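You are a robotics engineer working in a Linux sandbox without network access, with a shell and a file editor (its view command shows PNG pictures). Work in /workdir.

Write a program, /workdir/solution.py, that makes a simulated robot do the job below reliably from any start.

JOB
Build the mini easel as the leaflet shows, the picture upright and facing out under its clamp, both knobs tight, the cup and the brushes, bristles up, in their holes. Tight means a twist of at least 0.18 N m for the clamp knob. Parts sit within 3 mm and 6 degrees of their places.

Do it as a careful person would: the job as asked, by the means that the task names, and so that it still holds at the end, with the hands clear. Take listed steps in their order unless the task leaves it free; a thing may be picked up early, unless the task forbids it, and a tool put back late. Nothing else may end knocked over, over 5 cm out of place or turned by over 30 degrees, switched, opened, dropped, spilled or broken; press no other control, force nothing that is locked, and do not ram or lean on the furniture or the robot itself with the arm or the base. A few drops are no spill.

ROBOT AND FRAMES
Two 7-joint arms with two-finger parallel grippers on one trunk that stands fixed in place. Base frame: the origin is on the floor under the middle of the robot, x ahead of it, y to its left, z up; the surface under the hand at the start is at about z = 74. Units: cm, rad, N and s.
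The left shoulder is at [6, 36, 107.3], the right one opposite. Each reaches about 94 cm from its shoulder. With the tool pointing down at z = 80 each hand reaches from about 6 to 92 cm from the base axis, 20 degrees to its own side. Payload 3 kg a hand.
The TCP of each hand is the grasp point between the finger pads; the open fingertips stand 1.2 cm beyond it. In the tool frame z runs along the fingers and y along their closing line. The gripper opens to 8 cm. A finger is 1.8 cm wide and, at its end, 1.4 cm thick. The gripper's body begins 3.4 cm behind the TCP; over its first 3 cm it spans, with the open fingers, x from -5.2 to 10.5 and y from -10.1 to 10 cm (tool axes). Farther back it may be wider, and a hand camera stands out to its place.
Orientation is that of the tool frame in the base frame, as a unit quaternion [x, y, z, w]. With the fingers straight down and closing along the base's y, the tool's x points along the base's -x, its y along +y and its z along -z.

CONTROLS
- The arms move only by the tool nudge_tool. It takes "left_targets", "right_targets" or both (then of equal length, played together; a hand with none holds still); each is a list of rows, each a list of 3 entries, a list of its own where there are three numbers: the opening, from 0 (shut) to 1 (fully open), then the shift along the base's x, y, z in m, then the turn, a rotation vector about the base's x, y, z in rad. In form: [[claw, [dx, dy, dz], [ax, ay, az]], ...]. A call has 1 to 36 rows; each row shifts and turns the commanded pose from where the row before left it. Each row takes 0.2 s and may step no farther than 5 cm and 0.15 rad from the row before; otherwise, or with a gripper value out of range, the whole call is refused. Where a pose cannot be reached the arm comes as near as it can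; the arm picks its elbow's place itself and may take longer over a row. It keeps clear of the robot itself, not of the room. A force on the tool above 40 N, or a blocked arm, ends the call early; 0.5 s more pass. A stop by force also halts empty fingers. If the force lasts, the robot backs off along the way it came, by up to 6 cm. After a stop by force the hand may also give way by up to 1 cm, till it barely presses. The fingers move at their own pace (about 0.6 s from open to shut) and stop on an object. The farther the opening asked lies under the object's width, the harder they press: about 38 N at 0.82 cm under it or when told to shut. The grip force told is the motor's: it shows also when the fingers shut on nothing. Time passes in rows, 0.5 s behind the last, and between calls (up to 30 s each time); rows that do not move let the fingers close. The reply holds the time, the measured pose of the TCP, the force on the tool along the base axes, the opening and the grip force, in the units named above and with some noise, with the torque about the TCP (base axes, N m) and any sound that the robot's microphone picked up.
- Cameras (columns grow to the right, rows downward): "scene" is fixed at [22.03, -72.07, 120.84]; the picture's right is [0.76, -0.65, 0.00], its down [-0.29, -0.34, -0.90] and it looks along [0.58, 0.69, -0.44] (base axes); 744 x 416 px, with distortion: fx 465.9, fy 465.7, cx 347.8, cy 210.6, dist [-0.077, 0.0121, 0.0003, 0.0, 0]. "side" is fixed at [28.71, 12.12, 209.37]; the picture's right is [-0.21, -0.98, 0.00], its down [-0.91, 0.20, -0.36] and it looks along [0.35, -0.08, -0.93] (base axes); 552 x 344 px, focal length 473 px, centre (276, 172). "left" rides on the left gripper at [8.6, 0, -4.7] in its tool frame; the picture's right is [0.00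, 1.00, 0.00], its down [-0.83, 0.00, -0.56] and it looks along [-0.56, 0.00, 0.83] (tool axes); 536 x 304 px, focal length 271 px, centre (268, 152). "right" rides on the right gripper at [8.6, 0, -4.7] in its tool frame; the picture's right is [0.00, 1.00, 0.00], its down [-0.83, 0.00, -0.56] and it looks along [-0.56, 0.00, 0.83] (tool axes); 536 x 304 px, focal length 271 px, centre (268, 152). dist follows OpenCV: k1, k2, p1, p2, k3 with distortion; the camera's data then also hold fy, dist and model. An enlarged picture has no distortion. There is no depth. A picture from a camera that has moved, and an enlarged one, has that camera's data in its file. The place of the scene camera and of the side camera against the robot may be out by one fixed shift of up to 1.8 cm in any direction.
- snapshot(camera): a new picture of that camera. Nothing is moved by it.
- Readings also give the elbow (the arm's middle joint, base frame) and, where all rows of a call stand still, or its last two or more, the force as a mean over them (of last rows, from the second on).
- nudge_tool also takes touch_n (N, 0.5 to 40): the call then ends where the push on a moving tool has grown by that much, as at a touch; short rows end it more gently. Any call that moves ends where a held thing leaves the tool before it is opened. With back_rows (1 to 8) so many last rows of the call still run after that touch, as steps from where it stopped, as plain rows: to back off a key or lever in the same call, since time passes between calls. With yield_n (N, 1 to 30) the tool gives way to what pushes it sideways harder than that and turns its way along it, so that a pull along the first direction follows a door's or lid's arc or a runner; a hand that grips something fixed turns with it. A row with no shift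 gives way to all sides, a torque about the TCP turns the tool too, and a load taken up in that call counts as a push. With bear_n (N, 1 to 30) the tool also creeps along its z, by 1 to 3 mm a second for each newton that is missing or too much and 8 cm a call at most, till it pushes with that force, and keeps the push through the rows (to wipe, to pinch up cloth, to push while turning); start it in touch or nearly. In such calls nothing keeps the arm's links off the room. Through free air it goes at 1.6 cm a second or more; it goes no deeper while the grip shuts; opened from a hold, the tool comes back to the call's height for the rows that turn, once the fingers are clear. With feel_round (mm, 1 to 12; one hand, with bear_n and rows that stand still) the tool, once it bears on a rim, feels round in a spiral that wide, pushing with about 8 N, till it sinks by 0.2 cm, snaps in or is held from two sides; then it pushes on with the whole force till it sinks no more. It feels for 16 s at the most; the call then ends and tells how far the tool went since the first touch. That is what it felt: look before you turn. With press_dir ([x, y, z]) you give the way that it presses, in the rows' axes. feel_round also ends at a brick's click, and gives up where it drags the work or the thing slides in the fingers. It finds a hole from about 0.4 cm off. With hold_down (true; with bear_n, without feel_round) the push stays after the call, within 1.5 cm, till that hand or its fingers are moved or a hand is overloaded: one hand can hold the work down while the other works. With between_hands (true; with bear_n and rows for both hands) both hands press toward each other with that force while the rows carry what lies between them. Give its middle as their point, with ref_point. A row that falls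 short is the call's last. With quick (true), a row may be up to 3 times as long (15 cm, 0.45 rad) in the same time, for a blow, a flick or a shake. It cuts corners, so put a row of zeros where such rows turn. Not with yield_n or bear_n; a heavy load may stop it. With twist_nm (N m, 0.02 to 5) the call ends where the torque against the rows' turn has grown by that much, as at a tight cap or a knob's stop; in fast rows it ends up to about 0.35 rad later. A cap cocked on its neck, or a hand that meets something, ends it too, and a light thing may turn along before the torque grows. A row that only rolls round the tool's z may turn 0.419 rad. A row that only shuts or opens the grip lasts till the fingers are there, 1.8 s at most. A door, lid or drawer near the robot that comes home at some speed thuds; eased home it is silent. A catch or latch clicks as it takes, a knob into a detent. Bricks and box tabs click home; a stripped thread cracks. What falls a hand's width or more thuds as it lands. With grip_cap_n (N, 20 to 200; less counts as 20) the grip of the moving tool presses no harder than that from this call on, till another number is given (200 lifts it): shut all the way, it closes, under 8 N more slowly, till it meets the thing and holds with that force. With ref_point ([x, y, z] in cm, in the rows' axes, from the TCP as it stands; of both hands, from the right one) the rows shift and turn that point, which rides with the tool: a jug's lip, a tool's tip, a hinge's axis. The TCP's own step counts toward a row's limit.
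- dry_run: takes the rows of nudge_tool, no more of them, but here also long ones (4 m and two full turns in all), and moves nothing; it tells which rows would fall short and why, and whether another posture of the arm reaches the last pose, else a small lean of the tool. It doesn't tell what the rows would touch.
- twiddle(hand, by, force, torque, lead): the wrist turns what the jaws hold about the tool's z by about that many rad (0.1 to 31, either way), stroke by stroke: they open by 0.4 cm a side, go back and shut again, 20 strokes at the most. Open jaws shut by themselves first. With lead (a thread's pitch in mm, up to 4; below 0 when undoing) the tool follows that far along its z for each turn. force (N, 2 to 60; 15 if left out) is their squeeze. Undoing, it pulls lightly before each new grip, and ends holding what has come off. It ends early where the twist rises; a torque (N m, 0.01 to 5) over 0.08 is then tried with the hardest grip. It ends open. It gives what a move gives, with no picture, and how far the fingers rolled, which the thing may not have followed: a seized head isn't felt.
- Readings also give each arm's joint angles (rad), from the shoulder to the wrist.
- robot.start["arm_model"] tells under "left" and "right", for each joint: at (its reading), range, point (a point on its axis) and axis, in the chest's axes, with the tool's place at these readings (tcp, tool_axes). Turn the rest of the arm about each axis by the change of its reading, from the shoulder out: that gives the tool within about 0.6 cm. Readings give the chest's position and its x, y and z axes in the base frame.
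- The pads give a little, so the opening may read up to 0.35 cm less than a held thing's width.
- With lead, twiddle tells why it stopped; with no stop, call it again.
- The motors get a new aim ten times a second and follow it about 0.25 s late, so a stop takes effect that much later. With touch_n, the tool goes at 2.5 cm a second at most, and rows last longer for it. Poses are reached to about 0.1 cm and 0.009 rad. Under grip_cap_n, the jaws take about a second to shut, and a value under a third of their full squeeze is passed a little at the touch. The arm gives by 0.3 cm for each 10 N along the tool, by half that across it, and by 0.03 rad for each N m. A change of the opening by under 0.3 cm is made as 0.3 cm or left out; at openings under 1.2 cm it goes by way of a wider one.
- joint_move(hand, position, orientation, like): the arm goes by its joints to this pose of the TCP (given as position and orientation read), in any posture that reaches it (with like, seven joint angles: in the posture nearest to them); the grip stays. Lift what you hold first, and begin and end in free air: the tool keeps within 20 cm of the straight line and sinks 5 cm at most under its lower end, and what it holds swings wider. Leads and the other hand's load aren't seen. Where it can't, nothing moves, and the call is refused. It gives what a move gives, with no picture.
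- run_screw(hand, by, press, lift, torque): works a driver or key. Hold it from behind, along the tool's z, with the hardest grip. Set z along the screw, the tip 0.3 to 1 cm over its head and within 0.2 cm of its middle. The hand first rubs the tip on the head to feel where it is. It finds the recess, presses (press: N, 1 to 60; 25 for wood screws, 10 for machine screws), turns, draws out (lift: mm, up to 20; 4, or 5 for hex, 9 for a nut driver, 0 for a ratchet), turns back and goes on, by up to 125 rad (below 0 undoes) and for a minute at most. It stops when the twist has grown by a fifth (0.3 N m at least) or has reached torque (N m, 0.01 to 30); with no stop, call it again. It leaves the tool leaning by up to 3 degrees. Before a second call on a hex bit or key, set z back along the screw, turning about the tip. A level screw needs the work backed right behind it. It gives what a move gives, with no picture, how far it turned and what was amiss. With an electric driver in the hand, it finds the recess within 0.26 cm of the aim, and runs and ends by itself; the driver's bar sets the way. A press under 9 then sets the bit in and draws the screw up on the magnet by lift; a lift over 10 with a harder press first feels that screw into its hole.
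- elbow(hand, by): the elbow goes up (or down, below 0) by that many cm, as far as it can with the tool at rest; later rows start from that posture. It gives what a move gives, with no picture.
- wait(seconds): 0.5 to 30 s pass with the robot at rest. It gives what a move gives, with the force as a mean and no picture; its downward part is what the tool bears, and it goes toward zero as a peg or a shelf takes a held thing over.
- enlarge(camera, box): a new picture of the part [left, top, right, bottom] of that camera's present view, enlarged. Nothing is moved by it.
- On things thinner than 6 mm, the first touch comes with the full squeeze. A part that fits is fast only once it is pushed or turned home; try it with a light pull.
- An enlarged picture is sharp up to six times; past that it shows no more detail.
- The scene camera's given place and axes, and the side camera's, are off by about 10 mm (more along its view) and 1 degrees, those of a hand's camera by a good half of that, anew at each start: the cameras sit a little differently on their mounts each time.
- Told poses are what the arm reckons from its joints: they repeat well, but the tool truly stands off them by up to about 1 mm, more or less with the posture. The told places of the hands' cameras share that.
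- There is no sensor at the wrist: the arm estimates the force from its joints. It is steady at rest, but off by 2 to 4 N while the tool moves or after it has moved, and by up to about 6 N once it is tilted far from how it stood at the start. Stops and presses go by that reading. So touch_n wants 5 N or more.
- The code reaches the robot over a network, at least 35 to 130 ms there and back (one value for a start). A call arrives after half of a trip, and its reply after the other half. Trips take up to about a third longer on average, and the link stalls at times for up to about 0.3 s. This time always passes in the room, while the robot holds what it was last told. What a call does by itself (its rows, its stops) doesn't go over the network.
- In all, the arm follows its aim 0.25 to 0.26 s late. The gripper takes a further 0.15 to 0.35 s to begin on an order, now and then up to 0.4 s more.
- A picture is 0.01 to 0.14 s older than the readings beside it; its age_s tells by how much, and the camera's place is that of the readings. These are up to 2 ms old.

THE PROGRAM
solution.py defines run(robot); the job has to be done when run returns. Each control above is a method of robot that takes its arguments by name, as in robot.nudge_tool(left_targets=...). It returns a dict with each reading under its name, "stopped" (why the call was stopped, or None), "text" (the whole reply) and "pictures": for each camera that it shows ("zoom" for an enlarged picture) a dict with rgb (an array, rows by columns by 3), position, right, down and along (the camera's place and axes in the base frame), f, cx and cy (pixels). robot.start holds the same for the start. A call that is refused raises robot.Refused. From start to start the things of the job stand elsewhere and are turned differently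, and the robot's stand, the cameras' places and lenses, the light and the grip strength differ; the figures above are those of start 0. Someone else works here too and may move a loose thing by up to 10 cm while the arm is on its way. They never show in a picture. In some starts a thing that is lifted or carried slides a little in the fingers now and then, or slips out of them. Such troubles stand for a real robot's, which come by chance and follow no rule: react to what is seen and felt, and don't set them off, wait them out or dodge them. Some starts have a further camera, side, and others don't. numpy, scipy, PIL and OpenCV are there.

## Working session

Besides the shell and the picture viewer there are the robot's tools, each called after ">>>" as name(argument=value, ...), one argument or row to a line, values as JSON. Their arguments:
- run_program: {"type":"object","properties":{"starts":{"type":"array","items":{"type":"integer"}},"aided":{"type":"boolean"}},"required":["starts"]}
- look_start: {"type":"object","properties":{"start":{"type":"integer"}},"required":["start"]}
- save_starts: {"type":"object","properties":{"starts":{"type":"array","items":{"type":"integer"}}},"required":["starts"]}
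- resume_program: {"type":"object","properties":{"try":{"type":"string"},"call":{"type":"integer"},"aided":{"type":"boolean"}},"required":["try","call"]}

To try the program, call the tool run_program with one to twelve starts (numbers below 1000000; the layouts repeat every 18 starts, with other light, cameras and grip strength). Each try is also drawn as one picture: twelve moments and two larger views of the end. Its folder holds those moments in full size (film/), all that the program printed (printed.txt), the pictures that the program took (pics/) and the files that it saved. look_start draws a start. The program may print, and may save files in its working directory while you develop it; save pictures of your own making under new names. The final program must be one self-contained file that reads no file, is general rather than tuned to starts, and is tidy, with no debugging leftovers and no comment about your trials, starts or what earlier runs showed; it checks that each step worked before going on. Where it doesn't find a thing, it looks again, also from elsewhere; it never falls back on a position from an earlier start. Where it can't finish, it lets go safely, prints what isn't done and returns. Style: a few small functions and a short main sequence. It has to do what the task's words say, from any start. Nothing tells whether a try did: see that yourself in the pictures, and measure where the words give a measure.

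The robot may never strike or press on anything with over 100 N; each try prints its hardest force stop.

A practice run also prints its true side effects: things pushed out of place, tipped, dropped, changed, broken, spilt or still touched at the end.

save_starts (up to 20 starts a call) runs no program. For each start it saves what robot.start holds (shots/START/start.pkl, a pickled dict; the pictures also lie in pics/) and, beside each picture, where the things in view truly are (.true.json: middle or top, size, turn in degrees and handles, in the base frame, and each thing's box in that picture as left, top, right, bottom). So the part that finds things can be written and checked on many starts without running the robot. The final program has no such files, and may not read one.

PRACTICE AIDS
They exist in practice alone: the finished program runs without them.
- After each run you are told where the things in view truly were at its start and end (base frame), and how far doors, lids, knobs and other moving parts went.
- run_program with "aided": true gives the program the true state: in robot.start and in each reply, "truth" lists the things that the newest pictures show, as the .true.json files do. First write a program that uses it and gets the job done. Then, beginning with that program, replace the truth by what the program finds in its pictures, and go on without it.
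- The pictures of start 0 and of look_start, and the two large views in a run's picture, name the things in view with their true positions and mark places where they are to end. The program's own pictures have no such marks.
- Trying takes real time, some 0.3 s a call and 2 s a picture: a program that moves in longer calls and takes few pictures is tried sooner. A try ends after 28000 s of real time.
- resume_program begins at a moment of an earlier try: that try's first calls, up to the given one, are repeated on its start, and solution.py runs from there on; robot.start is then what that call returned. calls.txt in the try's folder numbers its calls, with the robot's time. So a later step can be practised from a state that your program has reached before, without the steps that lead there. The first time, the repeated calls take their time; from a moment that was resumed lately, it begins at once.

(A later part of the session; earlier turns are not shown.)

```bash
cd /workdir && cat src/4_find.py src/5_plan.py
```

```text
# ---------------------------------------------------------------- finding things

# Colours as log(red / green), log(blue / green) and log(green), less those of the table top.
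PALETTE = [("table", 0, 0, 0), ("table", 0, 0, -0.45), ("red", 0.95, 0.1, -1.1), ("blue", -0.1, 0.65, -0.95),
           ("wood", 0.4, -0.17, 0.2), ("wood", 0.53, -0.3, 0), ("wood", 0.57, -0.38, -0.45),
           ("dark", 0.42, -0.02, -0.35), ("dark", 0.54, -0.11, -0.6), ("dark", 0.42, -0.15, -1.25),
           ("black", 0.21, 0.15, -0.6), ("black", 0.22, 0.1, -1.2), ("white", 0.21, 0.12, 0.4), ("white", 0.2, 0.06, 0)]
# What each thing shows from above: patches as colour, middle, and half length and width (or a radius).
PATCHES = dict(
    base=[("wood", (0, 0, 2.2), (10, 8.75))],
    rack=[("black", (0, 0, 2.4), (10, 3.5)), ("wood", (-7.5, 0, 13), (0.8,)), ("wood", (-2, 0, 13), (0.8,))],
    stand=[("black", (0, -2.2, 1.2), (6, 1.3)), ("white", (0, 0, 11.2), (7.5, 0.8))],
    leaflet=[("white", (0, 2.5, 0.3), (21, 2.5)), ("white", (0, 6, 11), (20, 2)), ("table", (0, -1.2, 0), (21, 1.2)),
             ("table", (-22.5, 0, 0), (1.2, 2)), ("table", (22.5, 0, 0), (1.2, 2))],
    ledge=[("wood", (0, 0, 1.2), (8.5, 2.6))],
    clamp=[("dark", (0, 0, 1.2), (8.5, 2.55))],
    rail=[("wood", (0, 0, 1.2), (8.5, 1.2))],
    cup=[("red", (0, 0, 2.4), (2.0,))],
    spacer=[("dark", (0, 0, 1.2), (1.5, 1.5))],
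    knob=[("black", (0, 0, 1.2), (1.4,))])
TURNS = dict(base=4, ledge=2, clamp=2, spacer=3)    # ways round that only the edges tell apart
CELL = 0.4
GRID = np.stack(np.meshgrid(np.arange(16, 120, CELL), np.arange(-72, 72, CELL), indexing="ij"), -1)


def tones(view):
    red, green, blue = np.log(cv2.GaussianBlur(view.rgb.astype("f4"), (0, 0), 0.8) + 4).transpose(2, 0, 1)
    return np.dstack([red - green, blue - green, green])


def table_tone(views):
    """The colour of the green top in one camera's pictures."""
    seen = np.vstack([tones(view)[::4, ::4].reshape(-1, 3) for view in views])
    greenness = -seen[:, 0] - seen[:, 1]
    return np.median(seen[greenness > np.percentile(greenness, 65)], axis=0)


def mean_under(layer, stencil):
    return cv2.filter2D(layer, -1, stencil / stencil.sum())


class Survey:
    """Several views of the table, sorted by colour and laid over each other at any height."""

    def __init__(self, bench, views):
        self.bench, self.views, self.labels, self.open = bench, views, [], []
        for view in views:
            tone = tones(view) - table_tone([v for v in views if v.arm is view.arm])
            self.labels.append(np.argmin([norm((tone - entry[1:]) * (1, 1, 0.25), axis=2) for entry in PALETTE], 0))
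            self.open.append(1 - covered(view, [(view.fingers, view.tool)]))
        self.green = self.layer("table", 0)[0]
        _, areas, sizes, _ = cv2.connectedComponentsWithStats((self.green > 0.5).astype("u1"))
        rim = cv2.convexHull(np.argwhere(areas == 1 + sizes[1:, 4].argmax())[:, ::-1].astype("i4"))
        self.top = cv2.erode(cv2.fillConvexPoly(np.zeros_like(self.green), rim, 1), np.ones((7, 7)))

    def blank(self, parts):
        """From now on, leaves out the pixels that these parts cover."""
        self.open = [mask * (1 - covered(view, outlines(parts))) for view, mask in zip(self.views, self.open)]

    def layer(self, colour, height):
        """For each cell at this height, the share of the views that show the colour, and anything but table."""
        points = np.dstack([GRID, np.full(GRID.shape[:2], self.bench.table + height)])
        meaning = np.array([(entry[0] == colour, entry[0] != "table", 1) for entry in PALETTE], "f4")
        votes = sum(cv2.remap(meaning[label] * mask[..., None], view.pixels(apply(inv(view.camera), points)).astype("f4"),
                              None, cv2.INTER_LINEAR) for view, label, mask in zip(self.views, self.labels, self.open))
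        return (votes / (votes[..., 2:] + 0.3)).transpose(2, 0, 1)[:2]

    def matches(self, kind):
        """The best poses for a thing's patches to show their colour, with bare table around it."""
        layers = [self.layer(colour, middle[2]) for colour, middle, _ in PATCHES[kind]]
        span = int(max(norm(middle[:2]) + norm(half) for _, middle, half in PATCHES[kind]) / CELL) + 5
        offsets = np.moveaxis(np.mgrid[-span:span + 1, -span:span + 1, :1], 0, -1)[:, :, 0] * CELL
        best, best_yaw = np.zeros((2, *GRID.shape[:2]), "f4")
        for yaw in np.linspace(-pi, pi, 4 * (span // 2), endpoint=False):
            local = [(abs(apply(turned(z=-yaw), offsets) - middle)[..., :2], half) for _, middle, half in PATCHES[kind]]
            outside = [(at - half).max(2) if len(half) == 2 else norm(at, axis=2) - half for at, half in local]
            shown = [mean_under(layer[0] * self.top, cells < 0) for layer, cells in zip(layers, outside)]
            score = np.prod(np.maximum(shown, 0), axis=0) ** (1 / len(shown))
            score -= 0.8 * (kind != "leaflet") * mean_under(layers[0][1], abs(outside[0] - 1.2) < 0.6)
            best_yaw[score > best] = yaw
            best = np.maximum(best, score)
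        peaks = np.argwhere((best > max(0.25, 0.75 * best.max())) & (best == cv2.dilate(best, np.ones((9, 9)))))
        found = [(best[i, j], frame((*GRID[i, j], self.bench.table), (0, 0, best_yaw[i, j]))) for i, j in peaks]
        return sorted(found, key=lambda entry: -entry[0])[:3]

    def refine(self, part, pose, reach, around):
        """Fits a part's edges in each of its three best views; gives the best pose and the mean match."""
        points = apply(pose, part.shape.skin[::4])
        views = sorted(self.views, key=lambda v: norm((v.camera - pose)[:3, 3]) - 60 * v.shows(points, around).mean())
        fits = [fit(part.shape, pose, [view], FLAT, reach, blockers=around) for view in views[:3]]
        return max(fits, key=lambda entry: entry[1].sum())[0], np.concatenate([match for _, match in fits]).mean()

    def locate(self, part, around):
        """Puts a loose part where its colours and edges are; tells whether there is such a place."""
        turns = np.linspace(0, 2 * pi, TURNS.get(part.kind, 1), endpoint=False)
        fits = [(*self.refine(part, pose @ turned(z=turn), 3.0 if part.kind == "leaflet" else 1.0, around), score)
                for score, pose in self.matches(part.kind) for turn in turns]
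        pose, match, score = max(fits, key=lambda entry: entry[1] + entry[2], default=(NOWHERE, 0, 0))
        part.put(pose if match > 0.4 else NOWHERE)
        return match > 0.4


def covered(view, things):
    mask = np.zeros(view.rgb.shape[:2], "f4")
    for shape, pose in things:
        for corners in shape.corners:
            seen = apply(inv(view.camera) @ pose, corners)
            if seen[:, 2].min() > 1:
                rim = cv2.convexHull(view.pixels(seen).round().astype("i4"))
                cv2.polylines(cv2.fillConvexPoly(mask, rim, 1), [rim], True, 1, 4)
    return mask


def blooms(views, canvas):
    """How much strong colour the upper part of the canvas's front shows: a posy does, its stems or a back don't."""
    points = apply(canvas, list(product(np.linspace(-6, 6, 25), [-0.85], np.linspace(6, 9.5, 8))))
    shares = [0]
    for view in views:
        if view.shows(points, [(SHAPES["canvas"], canvas)]).mean() > 0.9:
            tone = view.sample(tones(view), view.pixels(apply(inv(view.camera), points))[None])[0, :, :2]
            shares.append(np.mean(norm(tone - np.median(tone, axis=0), axis=1) > 0.3))
    return max(shares)


# ---------------------------------------------------------------- the bench

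# The leaflet's order, with each part's seat on the base.
SEATS = [("base", np.eye(4)), *(("post", RISER @ shift(x)) for x in POST_X[::-1]),
         *(("spacer", RISER @ shift(x, 0, 3.6)) for x in POST_X), ("ledge", RISER @ shift(0, -LEDGE_HOLES, 5.8)),
         ("canvas", RISER @ shift(0, -1.75, 7.0)), ("clamp", RISER @ shift(0, -CLAMP_HOLES, 17.5)),
         ("rail", RISER @ shift(0, 0, POST_WOOD)), *(("knob", RISER @ shift(x, 0, 21.9)) for x in POST_X),
         ("cup", CUP_HOLE @ shift(z=-2.05)), *(("brush", hole @ shift(z=-2.05)) for hole in BRUSH_HOLES)]
LOOKOUTS = (36, 40, -0.4), (56, 44, -0.2), (74, 36, -0.15), (69, 9, -0.15), (52, 4, -0.3), (36, 12, -0.4)


class Bench:
    """The table, the things on it and the two arms."""

    def __init__(self, robot):
        self.table, self.wall, self.bare = 74.0, 92.0, None
        self.dice = np.random.default_rng(0)
        self.job = [Part(kind, seat=seat) for kind, seat in SEATS]
        self.fixtures = rack, stand, _ = [Part(kind) for kind in ("rack", "stand", "leaflet")]
        self.parts, self.base = self.job + self.fixtures, self.job[0]
        for part, x in zip(self.all("post") + self.all("brush"), (-7.5, -2, 3, 7.5)):
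            part.put(rack.pose @ shift(x, 0, 0.4), rack)
        self.all("canvas")[0].put(stand.pose @ shift(z=0.6), stand)
        self.arms = [Arm(robot, name, self) for name in ("left", "right")]
        self.busy = None

    def all(self, kind):
        return [part for part in self.parts if part.kind == kind]

    def others(self, *parts):
        return [part for part in self.parts if part not in parts]

    def use(self, arm):
        """Only one arm is over the table at a time."""
        if self.busy not in (None, arm):
            self.busy.park()
        self.busy = arm

    def look_around(self, stray=0.0):
        views = []
        for arm in sorted(self.arms, key=lambda arm: arm is not self.busy):
            self.use(arm)
            for x, y, lean in LOOKOUTS + stray * self.dice.uniform(-1, 1, (len(LOOKOUTS), 3)) * (4, 6, 0.1):
                arm.travel(tool_at((x, y * arm.side, self.table + 38), 0, lean))
                views.append(arm.look())
        return views

    def find_all(self, views):
        """Checks that each loose thing is where it was and seeks those that are not; gives what is missing."""
        survey = Survey(self, views)
        loose = [part for kind in PATCHES for part in self.all(kind) if part.holder is None]
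        for part in loose:
            pose, match = survey.refine(part, part.pose, 1.0, outlines(self.others(part)))
            part.put(pose if match > 0.6 else NOWHERE)
        for part in loose:
            if part.offset is NOWHERE:
                survey.blank(self.parts)
                survey.locate(part, outlines(self.others(part)))
        canvas = self.all("canvas")[0]
        canvas.put(max(canvas.pose, canvas.pose @ turned(z=pi), key=lambda pose: blooms(views, pose)), canvas.holder)
        survey.blank(self.parts)
        clutter = cv2.morphologyEx(1.0 * (survey.layer("table", 0)[1] > 0.6), cv2.MORPH_OPEN, np.ones((3, 3)))
        self.bare = cv2.distanceTransform((survey.top > clutter).astype("u1"), cv2.DIST_L2, 5) * CELL
        self.wall = GRID[survey.top > 0, 0].max()
        return [part for part in loose if part.offset is NOWHERE]


# ---------------------------------------------------------------- planning

Hold = namedtuple("Hold", "point width symmetry leans lift entry release")
# point: the TCP's place in the part; symmetry: how many ways round it fits; leans: of the tool, to seat it;
# lift: the rise that frees it; entry and release: heights over its seat where it goes in and is let go.
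HOLDS = dict(
    base=Hold(BLOCK @ shift(z=-1.5), 3.4, 1, (0,), 4, 0, 0),
    post=Hold(shift(z=19.55), 1.6, 4, (0, 0.25), 5, 3.6, 0),
    spacer=Hold(shift(z=1.45), 3.0, 4, (0,), 4, 19.1, 14.7),
    ledge=Hold(shift(z=1.35), 5.2, 1, (0,), 4, 16.9, 12.0),
    canvas=Hold(shift(z=10.0), 1.6, 1, (0,), 4, 0.8, 0),
    clamp=Hold(shift(z=1.45), 5.1, 1, (0,), 4, 4.8, 0),
    rail=Hold(shift(z=1.35), 2.4, 2, (0,), 4, 2.0, 0),
    knob=Hold(shift(z=1.5), 2.66, 10, (0,), 4, 0.8, 0),
    cup=Hold(shift(z=4.0), 4.0, 12, (0, 0.3), 4, 2.05, 0),
    brush=Hold(shift(z=10.5), 1.0, 12, (0, 0.3), 5, 2.05, 0))
Plan = namedtuple("Plan", "merit arm grasp start goal")


def opening_for(part):
    return HOLDS[part.kind].width + 1.1


@cache
def grasps(kind, aside):
    """Tool poses in a part's frame, each with its cost. There are more for only moving it on the table."""
    hold, found = HOLDS[kind], []
    leans = (0, 0.3, -0.3, 0.5, -0.5) if aside else hold.leans
    slides = (0, -4, 4) if aside and kind in ("base", "ledge", "clamp", "rail") else (0,)
    for flip, lean, slide in product((0, pi)[:1 + hold.symmetry % 2], leans, slides):
        grasp = hold.point @ tool_at((slide, 0, 0.3 * (lean not in hold.leans)), flip, lean)
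        if min(box_distance(apply(inv(grasp), SHAPES[kind].skin), box) for box in HAND) > 0.15:
            found.append((grasp, 0.5 * abs(lean) + 0.06 * abs(slide)))
    return found


def grips(bench, part, pose, around, aside=False):
    """For each arm and grasp that can serve a pose: how well, and at which of the poses that look alike."""
    twins = [pose @ turned(z=angle) for angle in np.linspace(0, 2 * pi, HOLDS[part.kind].symmetry, endpoint=False)]
    found = {}
    for arm, (number, (grasp, cost)) in product(bench.arms, enumerate(grasps(part.kind, aside or part is bench.base))):
        tools = np.array([twin @ shift(z=up) @ grasp for twin in twins for up in (0, 3, 7)])
        merit = np.minimum(arm.skeleton(tools)[2], 1)
        if merit.max() > 0.1:
            room = arm.room(tools, around, opening_for(part))
            merit = np.minimum(merit, np.interp(room, (0.2, 0.7, 2.5), (0, 0.6, 1))).reshape(-1, 3).min(1)
            twist = np.array([abs(arm.split(tool)[6] - arm.bearing(pose[:3, 3])) for tool in tools[::3]])
            best = np.argmax(merit - 0.04 * twist)
            if merit[best] > 0.1:
                found[arm, number] = Plan(merit[best] * (1 - cost), arm, grasp, twins[best], twins[best])
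    return found


def best_plan(starts, goals):
    """The best way to carry a part in one grip, or None."""
    pairs = [(starts[key], goals[key]) for key in starts if key in goals]
    plans = [a._replace(merit=2 / (1 / a.merit + 1 / b.merit), goal=b.goal) for a, b in pairs]
    return max(plans, key=lambda plan: plan.merit, default=None)


class Seating:
    """The ways to seat a part on a base at some site, among the things that are there at its turn."""

    def __init__(self, bench, part, site):
        turn, hold = bench.job.index(part), HOLDS[part.kind]
        self.bench, self.part, self.easel = bench, part, [Part(p.kind, site @ p.seat) for p in bench.job[:turn]]
        self.around = self.easel + bench.job[turn + 1:] + bench.fixtures
        self.goals = grips(bench, part, site @ part.seat @ shift(z=hold.release), self.around)
        self.merit = max((goal.merit for goal in self.goals.values()), default=-20)

    def plan(self, pose):
        if self.easel and self.easel[0].distance(apply(pose, self.part.shape.skin)) < 1.5:
            return None
        return best_plan(grips(self.bench, self.part, pose, self.around), self.goals)


def bare_under(bench, points):
    """The least distance of these points from the table's edge and from unknown things."""
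    cells = np.clip(((points[:, :2] - GRID[0, 0]) / CELL).astype(int), 0, np.subtract(bench.bare.shape, 1))
    return bench.bare[cells[:, 0], cells[:, 1]].min()


def choose_site(bench):
    """A pose for the base, facing the robot, that both hands reach well and that needs few parts moved."""
    loose = [part for part in bench.job[1:] if part.holder is None]
    movable = [part for part in loose if grips(bench, part, part.pose, bench.others(*loose), aside=True)] + [bench.base]

    def cost(site):
        skin = apply(site, bench.base.shape.skin)
        if bare_under(bench, skin) < 1 or min(thing.distance(skin) for thing in bench.fixtures) < 4:
            return np.inf
        total = 0.02 * gap(site, bench.base.pose)[0]
        for part in bench.job:
            seating = Seating(bench, part, site)
            plan = seating.plan(part.pose)
            total += 0.7 / plan.merit if plan else 3 - seating.merit if part in movable else 20
        return total

    return min((frame((x, y, bench.table), (0, 0, -pi / 2)) for x in range(46, 63, 4) for y in range(-8, 9, 4)), key=cost)


def side_trip(bench, part, site):
    """A plan to set a part down at a free spot from where it can go straight to its seat, or None."""
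    starts = grips(bench, part, part.pose, bench.others(part), aside=True)
    seating, symmetry = Seating(bench, part, site), HOLDS[part.kind].symmetry
    around, spots = bench.others(part) + seating.easel, []
    for x, y, yaw in product(range(30, 80, 4), range(-52, 53, 4), np.arange(0, 2 * pi / symmetry, pi / 4)) if starts else ():
        spot = frame((x, y, bench.table), (0, 0, yaw))
        skin = apply(spot, part.shape.skin[::2])
        if bare_under(bench, skin) > 2 and (clear := min(thing.distance(skin) for thing in around)) > 2.5:
            spots.append((0.1 * gap(spot, part.pose)[0] - min(clear, 10) + bench.dice.random(), spot))
    for _, spot in sorted(spots, key=lambda entry: entry[0])[:300]:
        if (onward := seating.plan(spot)) and onward.merit > 0.9 * seating.merit:
            plan = best_plan(starts, grips(bench, part, spot, around, aside=True))
            if plan and plan.merit > 0.7 * best_plan(starts, starts).merit:
                return plan
    return None


def blocker(bench, part):
    """The loose neighbour that keeps the hand from a part, if there is one."""
    loose = [other for other in bench.job[1:] if other.holder is None and other is not part]
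    ways = grips(bench, part, part.pose, bench.others(part, *loose))
    plan = best_plan(ways, ways)
    rooms = {other: plan.arm.room([plan.start @ plan.grasp], [other], opening_for(part))[0] for other in loose if plan}
    return min((other for other in rooms if rooms[other] < 0.5), key=rooms.get, default=None)


def next_move(bench, part, site):
    """What to set aside, and how, so that a part can go to its seat: a neighbour in the way, or the part itself."""
    for mover in (blocker(bench, part), part):
        if mover and mover.holder is None and (plan := side_trip(bench, mover, site)):
            return mover, plan
    return None
```

```bash
cd /workdir && cat src_old2/5_job.py x3.py x7.py dev.py mk.sh off.py t8.py
```

```text
# ---------------------------------------------------------------- taking and placing

# For each part: the TCP's place in it, its width there, its symmetry and the leans of the tool that suit it.
HOLDS = dict(
    base=(BLOCK @ shift(z=-1.5), 3.4, 1, (0, 0.3, -0.3, 0.6, -0.6)),
    post=(shift(z=19.55), 1.6, 4, (0, 0.25)),
    spacer=(shift(z=1.45), 3.0, 4, (0,)),
    ledge=(shift(z=1.35), 5.2, 1, (0,)),
    canvas=(shift(z=10.0), 1.6, 1, (0,)),
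    clamp=(shift(z=1.45), 5.1, 1, (0,)),
    rail=(shift(z=1.35), 2.4, 2, (0,)),
    knob=(shift(z=1.5), 2.66, 10, (0,)),
    cup=(shift(z=4.0), 4.0, 12, (0, 0.3)),
    brush=(shift(z=10.5), 1.0, 12, (0, 0.3)))
WOBBLE = (0.02, 0.02, 0.03, 0.02, 0.02, 0.02)       # freedom of a post in its socket


def opening_for(part):
    return min(8.0, HOLDS[part.kind][1] + 2.2)


def best_twin(arm, part, pose, grasp, parts):
    """Of the poses that look alike, the one where this grasp suits the arm best, and how well."""
    twins = [pose @ turned(z=a) for a in np.linspace(0, 2 * pi, HOLDS[part.kind][2], endpoint=False)]
    tools = np.array([[twin @ shift(z=up) @ grasp for up in (0, 3, 7)] for twin in twins]).reshape(-1, 4, 4)
    room = arm.room(tools, [p for p in parts if p is not part], opening_for(part))
    merit = np.minimum(np.minimum(arm.skeleton(tools)[2], room / 2), 1).reshape(-1, 3).min(1)
    twist = [abs(arm.split(twin @ grasp)[6] - arm.bearing(pose[:3, 3])) for twin in twins]
    best = np.argmax(merit - 0.05 * np.array(twist))
    return twins[best], merit[best]


def plans(bench, part, start, goal):
    """The ways to carry a part from start to goal in one grip, best first: (arm, grasp, start, goal)."""
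    hold, _, symmetry, leans = HOLDS[part.kind]
    found = []
    for arm, flip, lean in product(bench.arms, (0, pi)[:1 + symmetry % 2], leans):
        grasp = hold @ tool_at((0, 0, 0), flip, lean)
        (a, merit_a), (b, merit_b) = (best_twin(arm, part, pose, grasp, bench.parts) for pose in (start, goal))
        if min(merit_a, merit_b) > 0.1:
            found.append((min(merit_a, merit_b) + 0.1 * (merit_a + merit_b) - 0.5 * abs(lean), (arm, grasp, a, b)))
    return [plan for _, plan in sorted(found, key=lambda entry: -entry[0])]


def blockers(bench, *parts):
    return [(p.shape, p.pose) for p in bench.parts if p not in parts]


def measure(arm, part, views, play=FLAT, reach=0.6, pivot=None, need=0.5, rivals=()):
    """Fits a part to the views, from where it is thought to be and from the rival poses."""
    around = blockers(arm.bench, part)
    fits = [fit(part.shape, pose, views, play, reach, pivot, around) for pose in (part.pose, *rivals)]
    pose, match = max(fits, key=lambda entry: (entry[1] - 0.3).sum() + 2 * (entry is fits[0]))
    if match.mean() < need:
        raise Trouble(f"the {part.kind} is not where it was expected")
    part.put(pose, part.holder)


def take(arm, part, grasp, lift):
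    bench = arm.bench
    bench.use(arm)
    arm.grip(opening_for(part))
    arm.travel(shift(z=9) @ part.pose @ grasp)
    loose = part.holder is None
    measure(arm, part, [arm.look(part.skin)], FLAT if loose else (0.3, 0.3, 0.03, 0.015, 0.015, 0.05))
    arm.go(part.pose @ shift(z=3.5) @ grasp)
    if arm.feel(part.pose @ grasp, 12):
        raise Trouble(f"the fingers met something at the {part.kind}")
    arm.grip(0)
    if abs(arm.width + 0.1 - HOLDS[part.kind][1]) > 0.35:
        raise Trouble(f"the fingers missed the {part.kind}")
    part.put(arm.pose @ inv(grasp), arm)
    arm.go(part.pose @ shift(z=lift) @ grasp, step=1.0)


def peek(arm, hover, target):
    """Goes to a pose near hover that shows both the target's points and the load against the bare table."""
    bench, load = arm.bench, arm.load
    others = [part for part in bench.parts if part is not load]
    tools = np.array([shift(*step) @ hover for step in product(range(-12, 13, 4), range(-12, 13, 4), (1, 6))])

    def merit(tool):
        camera, pose = tool @ arm.mount, tool @ load.offset
        rays = apply(pose, load.shape.skin[::3]) - camera[:3, 3]
        ground = camera[:3, 3] + rays * (bench.table - camera[2, 3]) / np.minimum(rays[:, 2:], -0.1)
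        clutter = hidden(ground, camera, blockers(bench, load), 0.8).mean()
        return arm.sees(tool, target, [(load.shape, pose)]) - 3 * clutter - 0.01 * gap(tool, hover)[0]

    arm.travel(max(tools[arm.room(tools, others, arm.width, load) > 1.5], key=merit, default=hover))


def grasp_of(arm):
    """Measures how the load sits between the pads."""
    part = arm.load
    if arm.width < 0.3:
        raise Trouble(f"the {part.kind} slipped out")
    views = [arm.look(points, 0.8) for points in (part.skin, part.skin[part.shape.skin[:, 2] < 2])]
    slid = [shift(z=-drop) @ part.pose for drop in np.arange(0.5, 3.1, 0.5)]
    play = 0.2, 0.02, 0.15, 0.004, 0.3 / max(4, part.shape.skin[:, 2].max()), 0.006
    measure(arm, part, views, play, 0.4, arm.pose, 0.3, slid)
    return inv(part.offset)


def let_go(arm, holder=None, back=6):
    part = arm.load
    part.put(part.pose, holder)
    arm.grip(opening_for(part) - 0.8)
    arm.go(part.pose @ shift(z=back) @ inv(part.pose) @ arm.aim)
class Bench:
    def __init__(s, robot):
        s.parts, s.table, s.wall, s.busy = [], 74.0, 92, None
        s.arms = [Arm(robot, n, s) for n in ('left', 'right')]
    def use(s, arm):
        if s.busy not in (None, arm): s.busy.park()
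        s.busy = arm
    def all(s, kind): return [p for p in s.parts if p.kind == kind]
def calibrate(arm, base):
    views = []
    for yaw, lean in ((0, 0), (0, -0.45), (1.5, 0), (1.5, -0.45), (2.0, 0), (-0.7, -0.2)):
        arm.travel(arm.vantage(base.pose[:3, 3] + (0, 0, 3), 32, arm.bearing(base.pose[:3, 3]) * 0.5 - arm.side * yaw, lean))
        views.append(arm.look(base.skin, 1.5))
    pose = base.pose
    for reach in (1.2, 0.4):
        pose, share = fit(SHAPES['base'], pose, views, (1, 1, 0.3, 0, 0, 0.1), reach, calibrate=True)
    base.put(pose); say('mount', six(inv(arm.told_mount) @ arm.mount))
def load_truth(bench, robot):
    for kind, poses in true_poses(robot.start['truth']).items():
        for p in poses:
            if kind in SHAPES and kind != 'leaflet': bench.parts.append(Part(kind, p))
    for p in bench.parts:
        if p.kind in ('post', 'brush'): p.put(p.pose, bench.all('rack')[0])
        if p.kind == 'canvas': p.put(p.pose, bench.all('stand')[0])
    bench.parts.append(Part('leaflet', frame((71.3, -23.6, 74), (0, 0, np.radians(-97)))))
def scene_zoom(robot, P, rad, cam='scene'):
    p = SCENE[cam]
    v = apply(inv(camera_pose(p)), P); u = p['f'] * v[:2] / v[2] + [p['cx'], p['cy']]; h = p['f'] * rad / v[2]
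    size = np.array(p['rgb'].shape[1::-1]); half = np.array([h * size[0] / size[1], h]); u = np.clip(u, half, size - half)
    return robot.enlarge(camera=cam, box=np.r_[u - half, u + half].tolist())
SCENE = {}
def state(arm, tag): say(tag, 'pose-aim', six(inv(arm.aim) @ arm.pose), 'pos', arm.pose[:3, 3], 'F', arm.force, 'w', arm.width)
def save(bench, name):
    pickle.dump(dict(scene=SCENE, arms=[{k: v for k, v in a.__dict__.items() if k not in ('robot', 'bench')} for a in bench.arms], busy=bench.arms.index(bench.busy),
        parts=[(p.kind, p.pose, (bench.parts + bench.arms).index(p.holder) if p.holder else None) for p in bench.parts]), open(name + '.pkl', 'wb')); say('SAVED', name)
def restore(robot, path):
    d = pickle.load(open(path, 'rb')); SCENE.update(d['scene']); b = Bench.__new__(Bench); b.table, b.wall = 74.0, 92; b.arms = []
    for a in d['arms']:
        arm = Arm.__new__(Arm); arm.__dict__.update(a); arm.robot, arm.bench = robot, b; b.arms.append(arm)
    b.busy = b.arms[d['busy']]; b.parts = [Part(k, p) for k, p, h in d['parts']]
    for p, (k, pose, h) in zip(b.parts, d['parts']):
        if h is not None: p.put(pose, (b.parts + b.arms)[h])
    return b
def posts_of(bench): 
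    base = bench.all('base')[0]
    return sorted([p for p in bench.all('post') if p.holder is base], key=lambda p: (inv(base.pose) @ p.pose)[0, 3])
def sight(arm):
    bench = arm.bench; base = bench.all('base')[0]
    measure(arm, base, [arm.look(base.skin)], need=0.4)
    posts = posts_of(bench)
    if posts:
        v = arm.look(np.vstack([apply(p.pose, [(0, 0, 14), (0, 0, POST_TIP)]) for p in posts]))
        for p in posts:
            measure(arm, p, [v], WOBBLE, 0.5, p.pose @ shift(z=1.0), 0.2); say('tip', apply(inv(base.pose @ BLOCK) @ p.pose, (0, 0, POST_TIP)))
def across(bench, height):
    a, b = (apply(p.pose, [(0, 0, height - 1), (0, 0, height)]) for p in posts_of(bench))
    z = unit(a[1] - a[0] + b[1] - b[0]); x = unit(b[1] - a[1]); x = unit(x - (x @ z) * z)
    T = np.eye(4); T[:3] = np.c_[x, np.cross(z, x), z, (a[1] + b[1]) / 2]; return T
def mount(robot, bench, part, seat, entry, release, lift=4, go=True, standoff=(0, 0, 2)):
    P = plans(bench, part, part.pose, seat() @ shift(z=max(release, 0))); say(part.kind, 'plans', [(p[0].name, six(p[1])[3:].round()) for p in P])
    arm, grasp, start, goal = P[0]; twin = inv(seat() @ shift(z=max(release, 0))) @ goal
    part.put(start, part.holder); take(arm, part, grasp, lift)
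    base = bench.all('base')[0]
    target = apply(base.pose @ BLOCK, list(product((-8, 0, 8), (-2, 2), (0,))))
    if len(posts_of(bench)) == 2: target = np.vstack([target] + [apply(p.pose, [(0, -0.9, z) for z in (12, 16, 18, 20, 21, 22)]) for p in posts_of(bench)])
    peek(arm, seat() @ shift(z=entry) @ shift(*standoff) @ twin @ grasp, target); say('peek', six(inv(seat() @ shift(z=entry) @ shift(*standoff) @ twin @ grasp) @ arm.pose))
    sight(arm); grasp = grasp_of(arm)
    arm.travel(seat() @ shift(z=entry) @ shift(*standoff) @ twin @ grasp); say('err', six(inv(seat() @ twin) @ part.pose))
    for h in (0.5, 0):
        assert not arm.bring(seat() @ shift(z=entry + h), 12); say('err', six(inv(seat() @ twin) @ part.pose))
    scene_zoom(robot, part.pose[:3, 3], 6)
    hit = arm.bring(seat() @ shift(z=release)); say('hit', hit, 'at', six(inv(seat() @ twin) @ part.pose), arm.force)
    scene_zoom(robot, part.pose[:3, 3], 6)
    assert (inv(seat()) @ part.pose)[2, 3] < max(release, 0) + 0.4
    if not go: return arm
    base = bench.all('base')[0]
    let_go(arm, base); part.put(seat() @ twin, base)
    scene_zoom(robot, apply(base.pose, (0, 3, 13)), 14); tell(robot, part.kind)
    return arm
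def stage1(robot):
    SCENE.update(robot.start['pictures'])
    bench = Bench(robot); L, R = bench.arms; load_truth(bench, robot); base = bench.all('base')[0]
    R.park()
    for arm in (R, L): bench.use(arm); calibrate(arm, base)
    for x in POST_X:
        post = [p for p in bench.all('post') if p.holder is not base][0]
        mount(robot, bench, post, lambda: base.pose @ BLOCK @ shift(x, 0, -3.6), 4.0, -0.5, 5)
    save(bench, 's1')
    return bench
def stage2(robot, bench):
    for post, spacer in zip(posts_of(bench), bench.all('spacer')):
        mount(robot, bench, spacer, lambda: post.pose @ shift(z=3.6), 19.4, 14.7)
    save(bench, 's2')
    mount(robot, bench, bench.all('ledge')[0], lambda: across(bench, POST_WOOD) @ shift(0, -LEDGE_HOLES, 5.8 - POST_WOOD), 17.2, 11.5)
    save(bench, 's3')
def run(robot):
    robot = Spy(robot)
    bench = stage1(robot); stage2(robot, bench)
def relocate(bench, part, goal):
    for lean in ((0,), (0, 0.3, -0.3, 0.5, -0.5)):
        h = HOLDS[part.kind]; HOLDS[part.kind] = (h[0] @ shift(z=0.2 * (len(lean) > 1)), h[1], h[2], lean)
        P = plans(bench, part, part.pose, goal); HOLDS[part.kind] = h
        if P: break
    arm, grasp, start, goal = P[0]; say('relocate', part.kind, arm.name, six(grasp))
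    part.put(start); take(arm, part, grasp, 4)
    arm.travel(shift(z=3) @ goal @ grasp); grasp_of(arm); say('down', arm.bring(goal @ shift(z=-0.3)), part.pose[:3, 3])
    let_go(arm); part.put(goal)
def ready(bench, part, seat):
    if plans(bench, part, part.pose, seat): return
    for x, y in sorted(product(range(30, 70, 4), range(-44, 45, 4)), key=lambda p: norm(p - part.pose[:2, 3])):
        for yaw in np.arange(8) * pi / 4:
            g = frame((x, y, 74), (0, 0, yaw)); sk = apply(g, part.shape.skin)[::3, :2]
            if min(norm(sk[:, None] - p.skin[None, :, :2], axis=2).min() for p in bench.parts if p is not part) < 3: continue
            if plans(bench, part, g, seat) and plans(bench, part, part.pose, g):
                say('via', six(g)); return relocate(bench, part, g)
    raise Trouble('no via')
def run(robot):
    robot = Spy(robot); bench = restore(robot, '/workdir/runs/020_start2/s2.pkl'); base = bench.all('base')[0]
    for p in bench.parts: say(p.kind, six(p.pose))
    seat = lambda: across(bench, POST_WOOD) @ shift(0, -LEDGE_HOLES, 5.8 - POST_WOOD)
    relocate(bench, bench.all('cup')[0], frame((31, 2, 74)))
    ready(bench, bench.all('ledge')[0], seat() @ shift(z=11.5))
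    mount(robot, bench, bench.all('ledge')[0], seat, 17.2, 11.5)
    save(bench, 's3')
    arm = mount(robot, bench, bench.all('canvas')[0], lambda: across(bench, 12) @ shift(0, -1.75, 7.0 - 12), 1.0, -0.5, standoff=(0, -2.5, 2))
    save(bench, 's4')
    seat = lambda: across(bench, POST_WOOD) @ shift(0, -CLAMP_HOLES, 17.5 - POST_WOOD)
    ready(bench, bench.all('clamp')[0], seat())
    mount(robot, bench, bench.all('clamp')[0], seat, 5.0, -0.5)
    save(bench, 's5')
    ready(bench, bench.all('rail')[0], across(bench, POST_WOOD))
    mount(robot, bench, bench.all('rail')[0], lambda: across(bench, POST_WOOD), 2.3, -0.5)
    save(bench, 's6')


# ======== development hooks ========
import pickle, time, sys, traceback
np.set_printoptions(precision=2, suppress=True, linewidth=170)
_LOG = open('log.txt', 'w'); _N = [0]; _CALL = [0]
def say(*a):
    print(f'[{_CALL[0]}]', *a, file=_LOG, flush=True)
def six(T): return np.r_[T[:3, 3], np.degrees(turn_of(T))]
def overlay(view, items, blockers=(), k=1.5):
    im = cv2.resize(view.rgb[..., ::-1], None, fx=k, fy=k, interpolation=cv2.INTER_CUBIC)
    for (shape, pose), col in zip(items, [(255, 0, 255), (0, 255, 255), (255, 255, 0)] * 9):
        P = apply(pose, shape.outline(apply(inv(pose), view.camera[:3, 3]))[0])
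        P = P[view.shows(P, [(shape, pose), *blockers])]
        for u in view.pixels(apply(inv(view.camera), P)):
            cv2.circle(im, tuple(np.round(((u + 0.5) * k - 0.5) * 8).astype(int).tolist()), 9, col, -1, cv2.LINE_AA, 3)
    return im
_fit = fit; _FITS = []
def fit(shape, pose, views, *a, **k):
    out, share = _fit(shape, pose, views, *a, **k); _FITS.append('%.2f/%.0f' % (share.mean(), (share - 0.3).sum()))
    if k.get('calibrate'): say('  calib share %.2f' % share.mean())
    return out, share
_measure = globals().get('measure')
def measure(arm, part, views, *a, **k):
    _FITS.clear(); before = part.pose; _N[0] += 1
    try: return _measure(arm, part, views, *a, **k)
    finally:
        say(f'  fit#{_N[0]} {part.kind}', 'held' if part.holder is arm else '', ' '.join(_FITS), 'moved', six(inv(before) @ part.pose), 'at', part.pose[:3, 3])
        ims = [overlay(v, [(part.shape, part.pose)], outlines(arm.bench.others(part))) for v in views[:3]]
        cv2.imwrite(f'fit{_N[0]:03d}_{part.kind}.jpg', np.vstack(ims), [1, 85])
class Spy:
    def __init__(s, r): s._r = r; s.start = r.start; s.Refused = r.Refused; s.truth = r.start.get('truth')
    def __getattr__(s, n):
        f = getattr(s._r, n)
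        def call(**k):
            rep = f(**k); _CALL[0] += 1
            if rep.get('truth') is not None: s.truth = rep['truth']
            extra = [l for l in rep['text'].split('\n') if not l.startswith(('left_', 'right_', 't:', 'chest', 'taken')) and 'joints allow' not in l and 'of its own' not in l and 'every row' not in l and 'stops so far' not in l and not l.startswith('stopped')]
            if rep['stopped'] or extra: say('   >', n, {a: b for a, b in k.items() if 'targets' not in a}, (rep['stopped'] or '')[:110], [e[:300] for e in extra])
            return rep
        return call
NAMES = {'easel base': 'base', 'easel post': 'post', 'spacer block': 'spacer', 'stubby brush': 'brush', 'canvas ledge': 'ledge', 'posy canvas': 'canvas', 'canvas clamp': 'clamp', 'top rail': 'rail', 'dipping cup': 'cup', 'clamp knob': 'knob', 'canvas holder': 'stand', 'parts holder': 'rack', 'easel leaflet': 'leaflet'}
def true_poses(truth):
    out = {}
    for t in truth: out.setdefault(NAMES.get(t['name'], t['name']), []).append(frame((*t['centre'][:2], t['foot_top_z'][0]), (0, 0, np.radians(t['yaw']))))
    return out
def tell(robot, *kinds):
    for t in robot.truth or []:
        if NAMES.get(t['name']) in kinds: say('   TRUE', {k: v for k, v in t.items() if k != 'size'})
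#!/bin/bash
# mk.sh experiment.py : builds a development solution.py
cd /workdir; cat src/[1-9]*.py dev.py "$@" > solution.py; python3 -c "import ast;ast.parse(open('solution.py').read())"
import os, json; _cwd=os.getcwd(); os.makedirs('/tmp/o',exist_ok=True); os.chdir('/tmp/o')
exec(open('/workdir/solution.py').read()); os.chdir(_cwd)
def picture(path):
    p=json.load(open(path+'.json')); p=p.get('camera',p) if 'position' not in p else p
    p['rgb']=cv2.imread(path+'.png')[...,::-1].copy(); return p
class Rb:
    def __init__(s,n): s.start=pickle.load(open(f'/workdir/shots/{n}/start.pkl','rb'))
__name__='x'; exec(open('t6.py').read())
def found(n):
    d,b,views=load(n); f=pickle.load(open(f'/workdir/runs/found{n}.pkl','rb')); b.bare,b.wall=f['bare'],f['wall']
    for p,pose in zip(b.parts,f['poses']):
        if p.holder is None: p.put(pose)
    for k in ('spacer','knob'):
        a,c=b.all(k)
        if a.pose[1,3]<c.pose[1,3]: a.offset,c.offset=c.offset,a.offset
    return b
def ready(b,part,site,out):
    for _ in range(4):
        if plan:=Seating(b,part,site).plan(part.pose): return plan
        m=next_move(b,part,site)
        if not m: out.append('none:'+part.kind); return None
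        mover,plan=m; out.append('%s>(%.0f,%.0f)%s'%(mover.kind,*plan.goal[:2,3],'' if mover is part else '*')); mover.put(plan.goal)
    raise Trouble('loop '+part.kind)
for n in map(int,sys.argv[1:]):
    b=found(n); t0=time.time(); site=choose_site(b); t1=time.time(); out=[]
    try:
        for p in b.job[1:]:
            if p.holder is None: ready(b,p,site,out)
        out.append('|')
        for p in b.job:
            plan=ready(b,p,site,out)
            if not plan: raise Trouble(p.kind)
            out.append('%s%s%.1f'%(p.kind[:2],plan.arm.name[0].upper(),plan.merit)); p.put(site@p.seat,b.base if p is not b.base else None)
    except Trouble as t: out.append('FAIL '+str(t))
    print(n,'%.0f/%.0fs'%(t1-t0,time.time()-t1),site[:2,3],' '.join(out))
```

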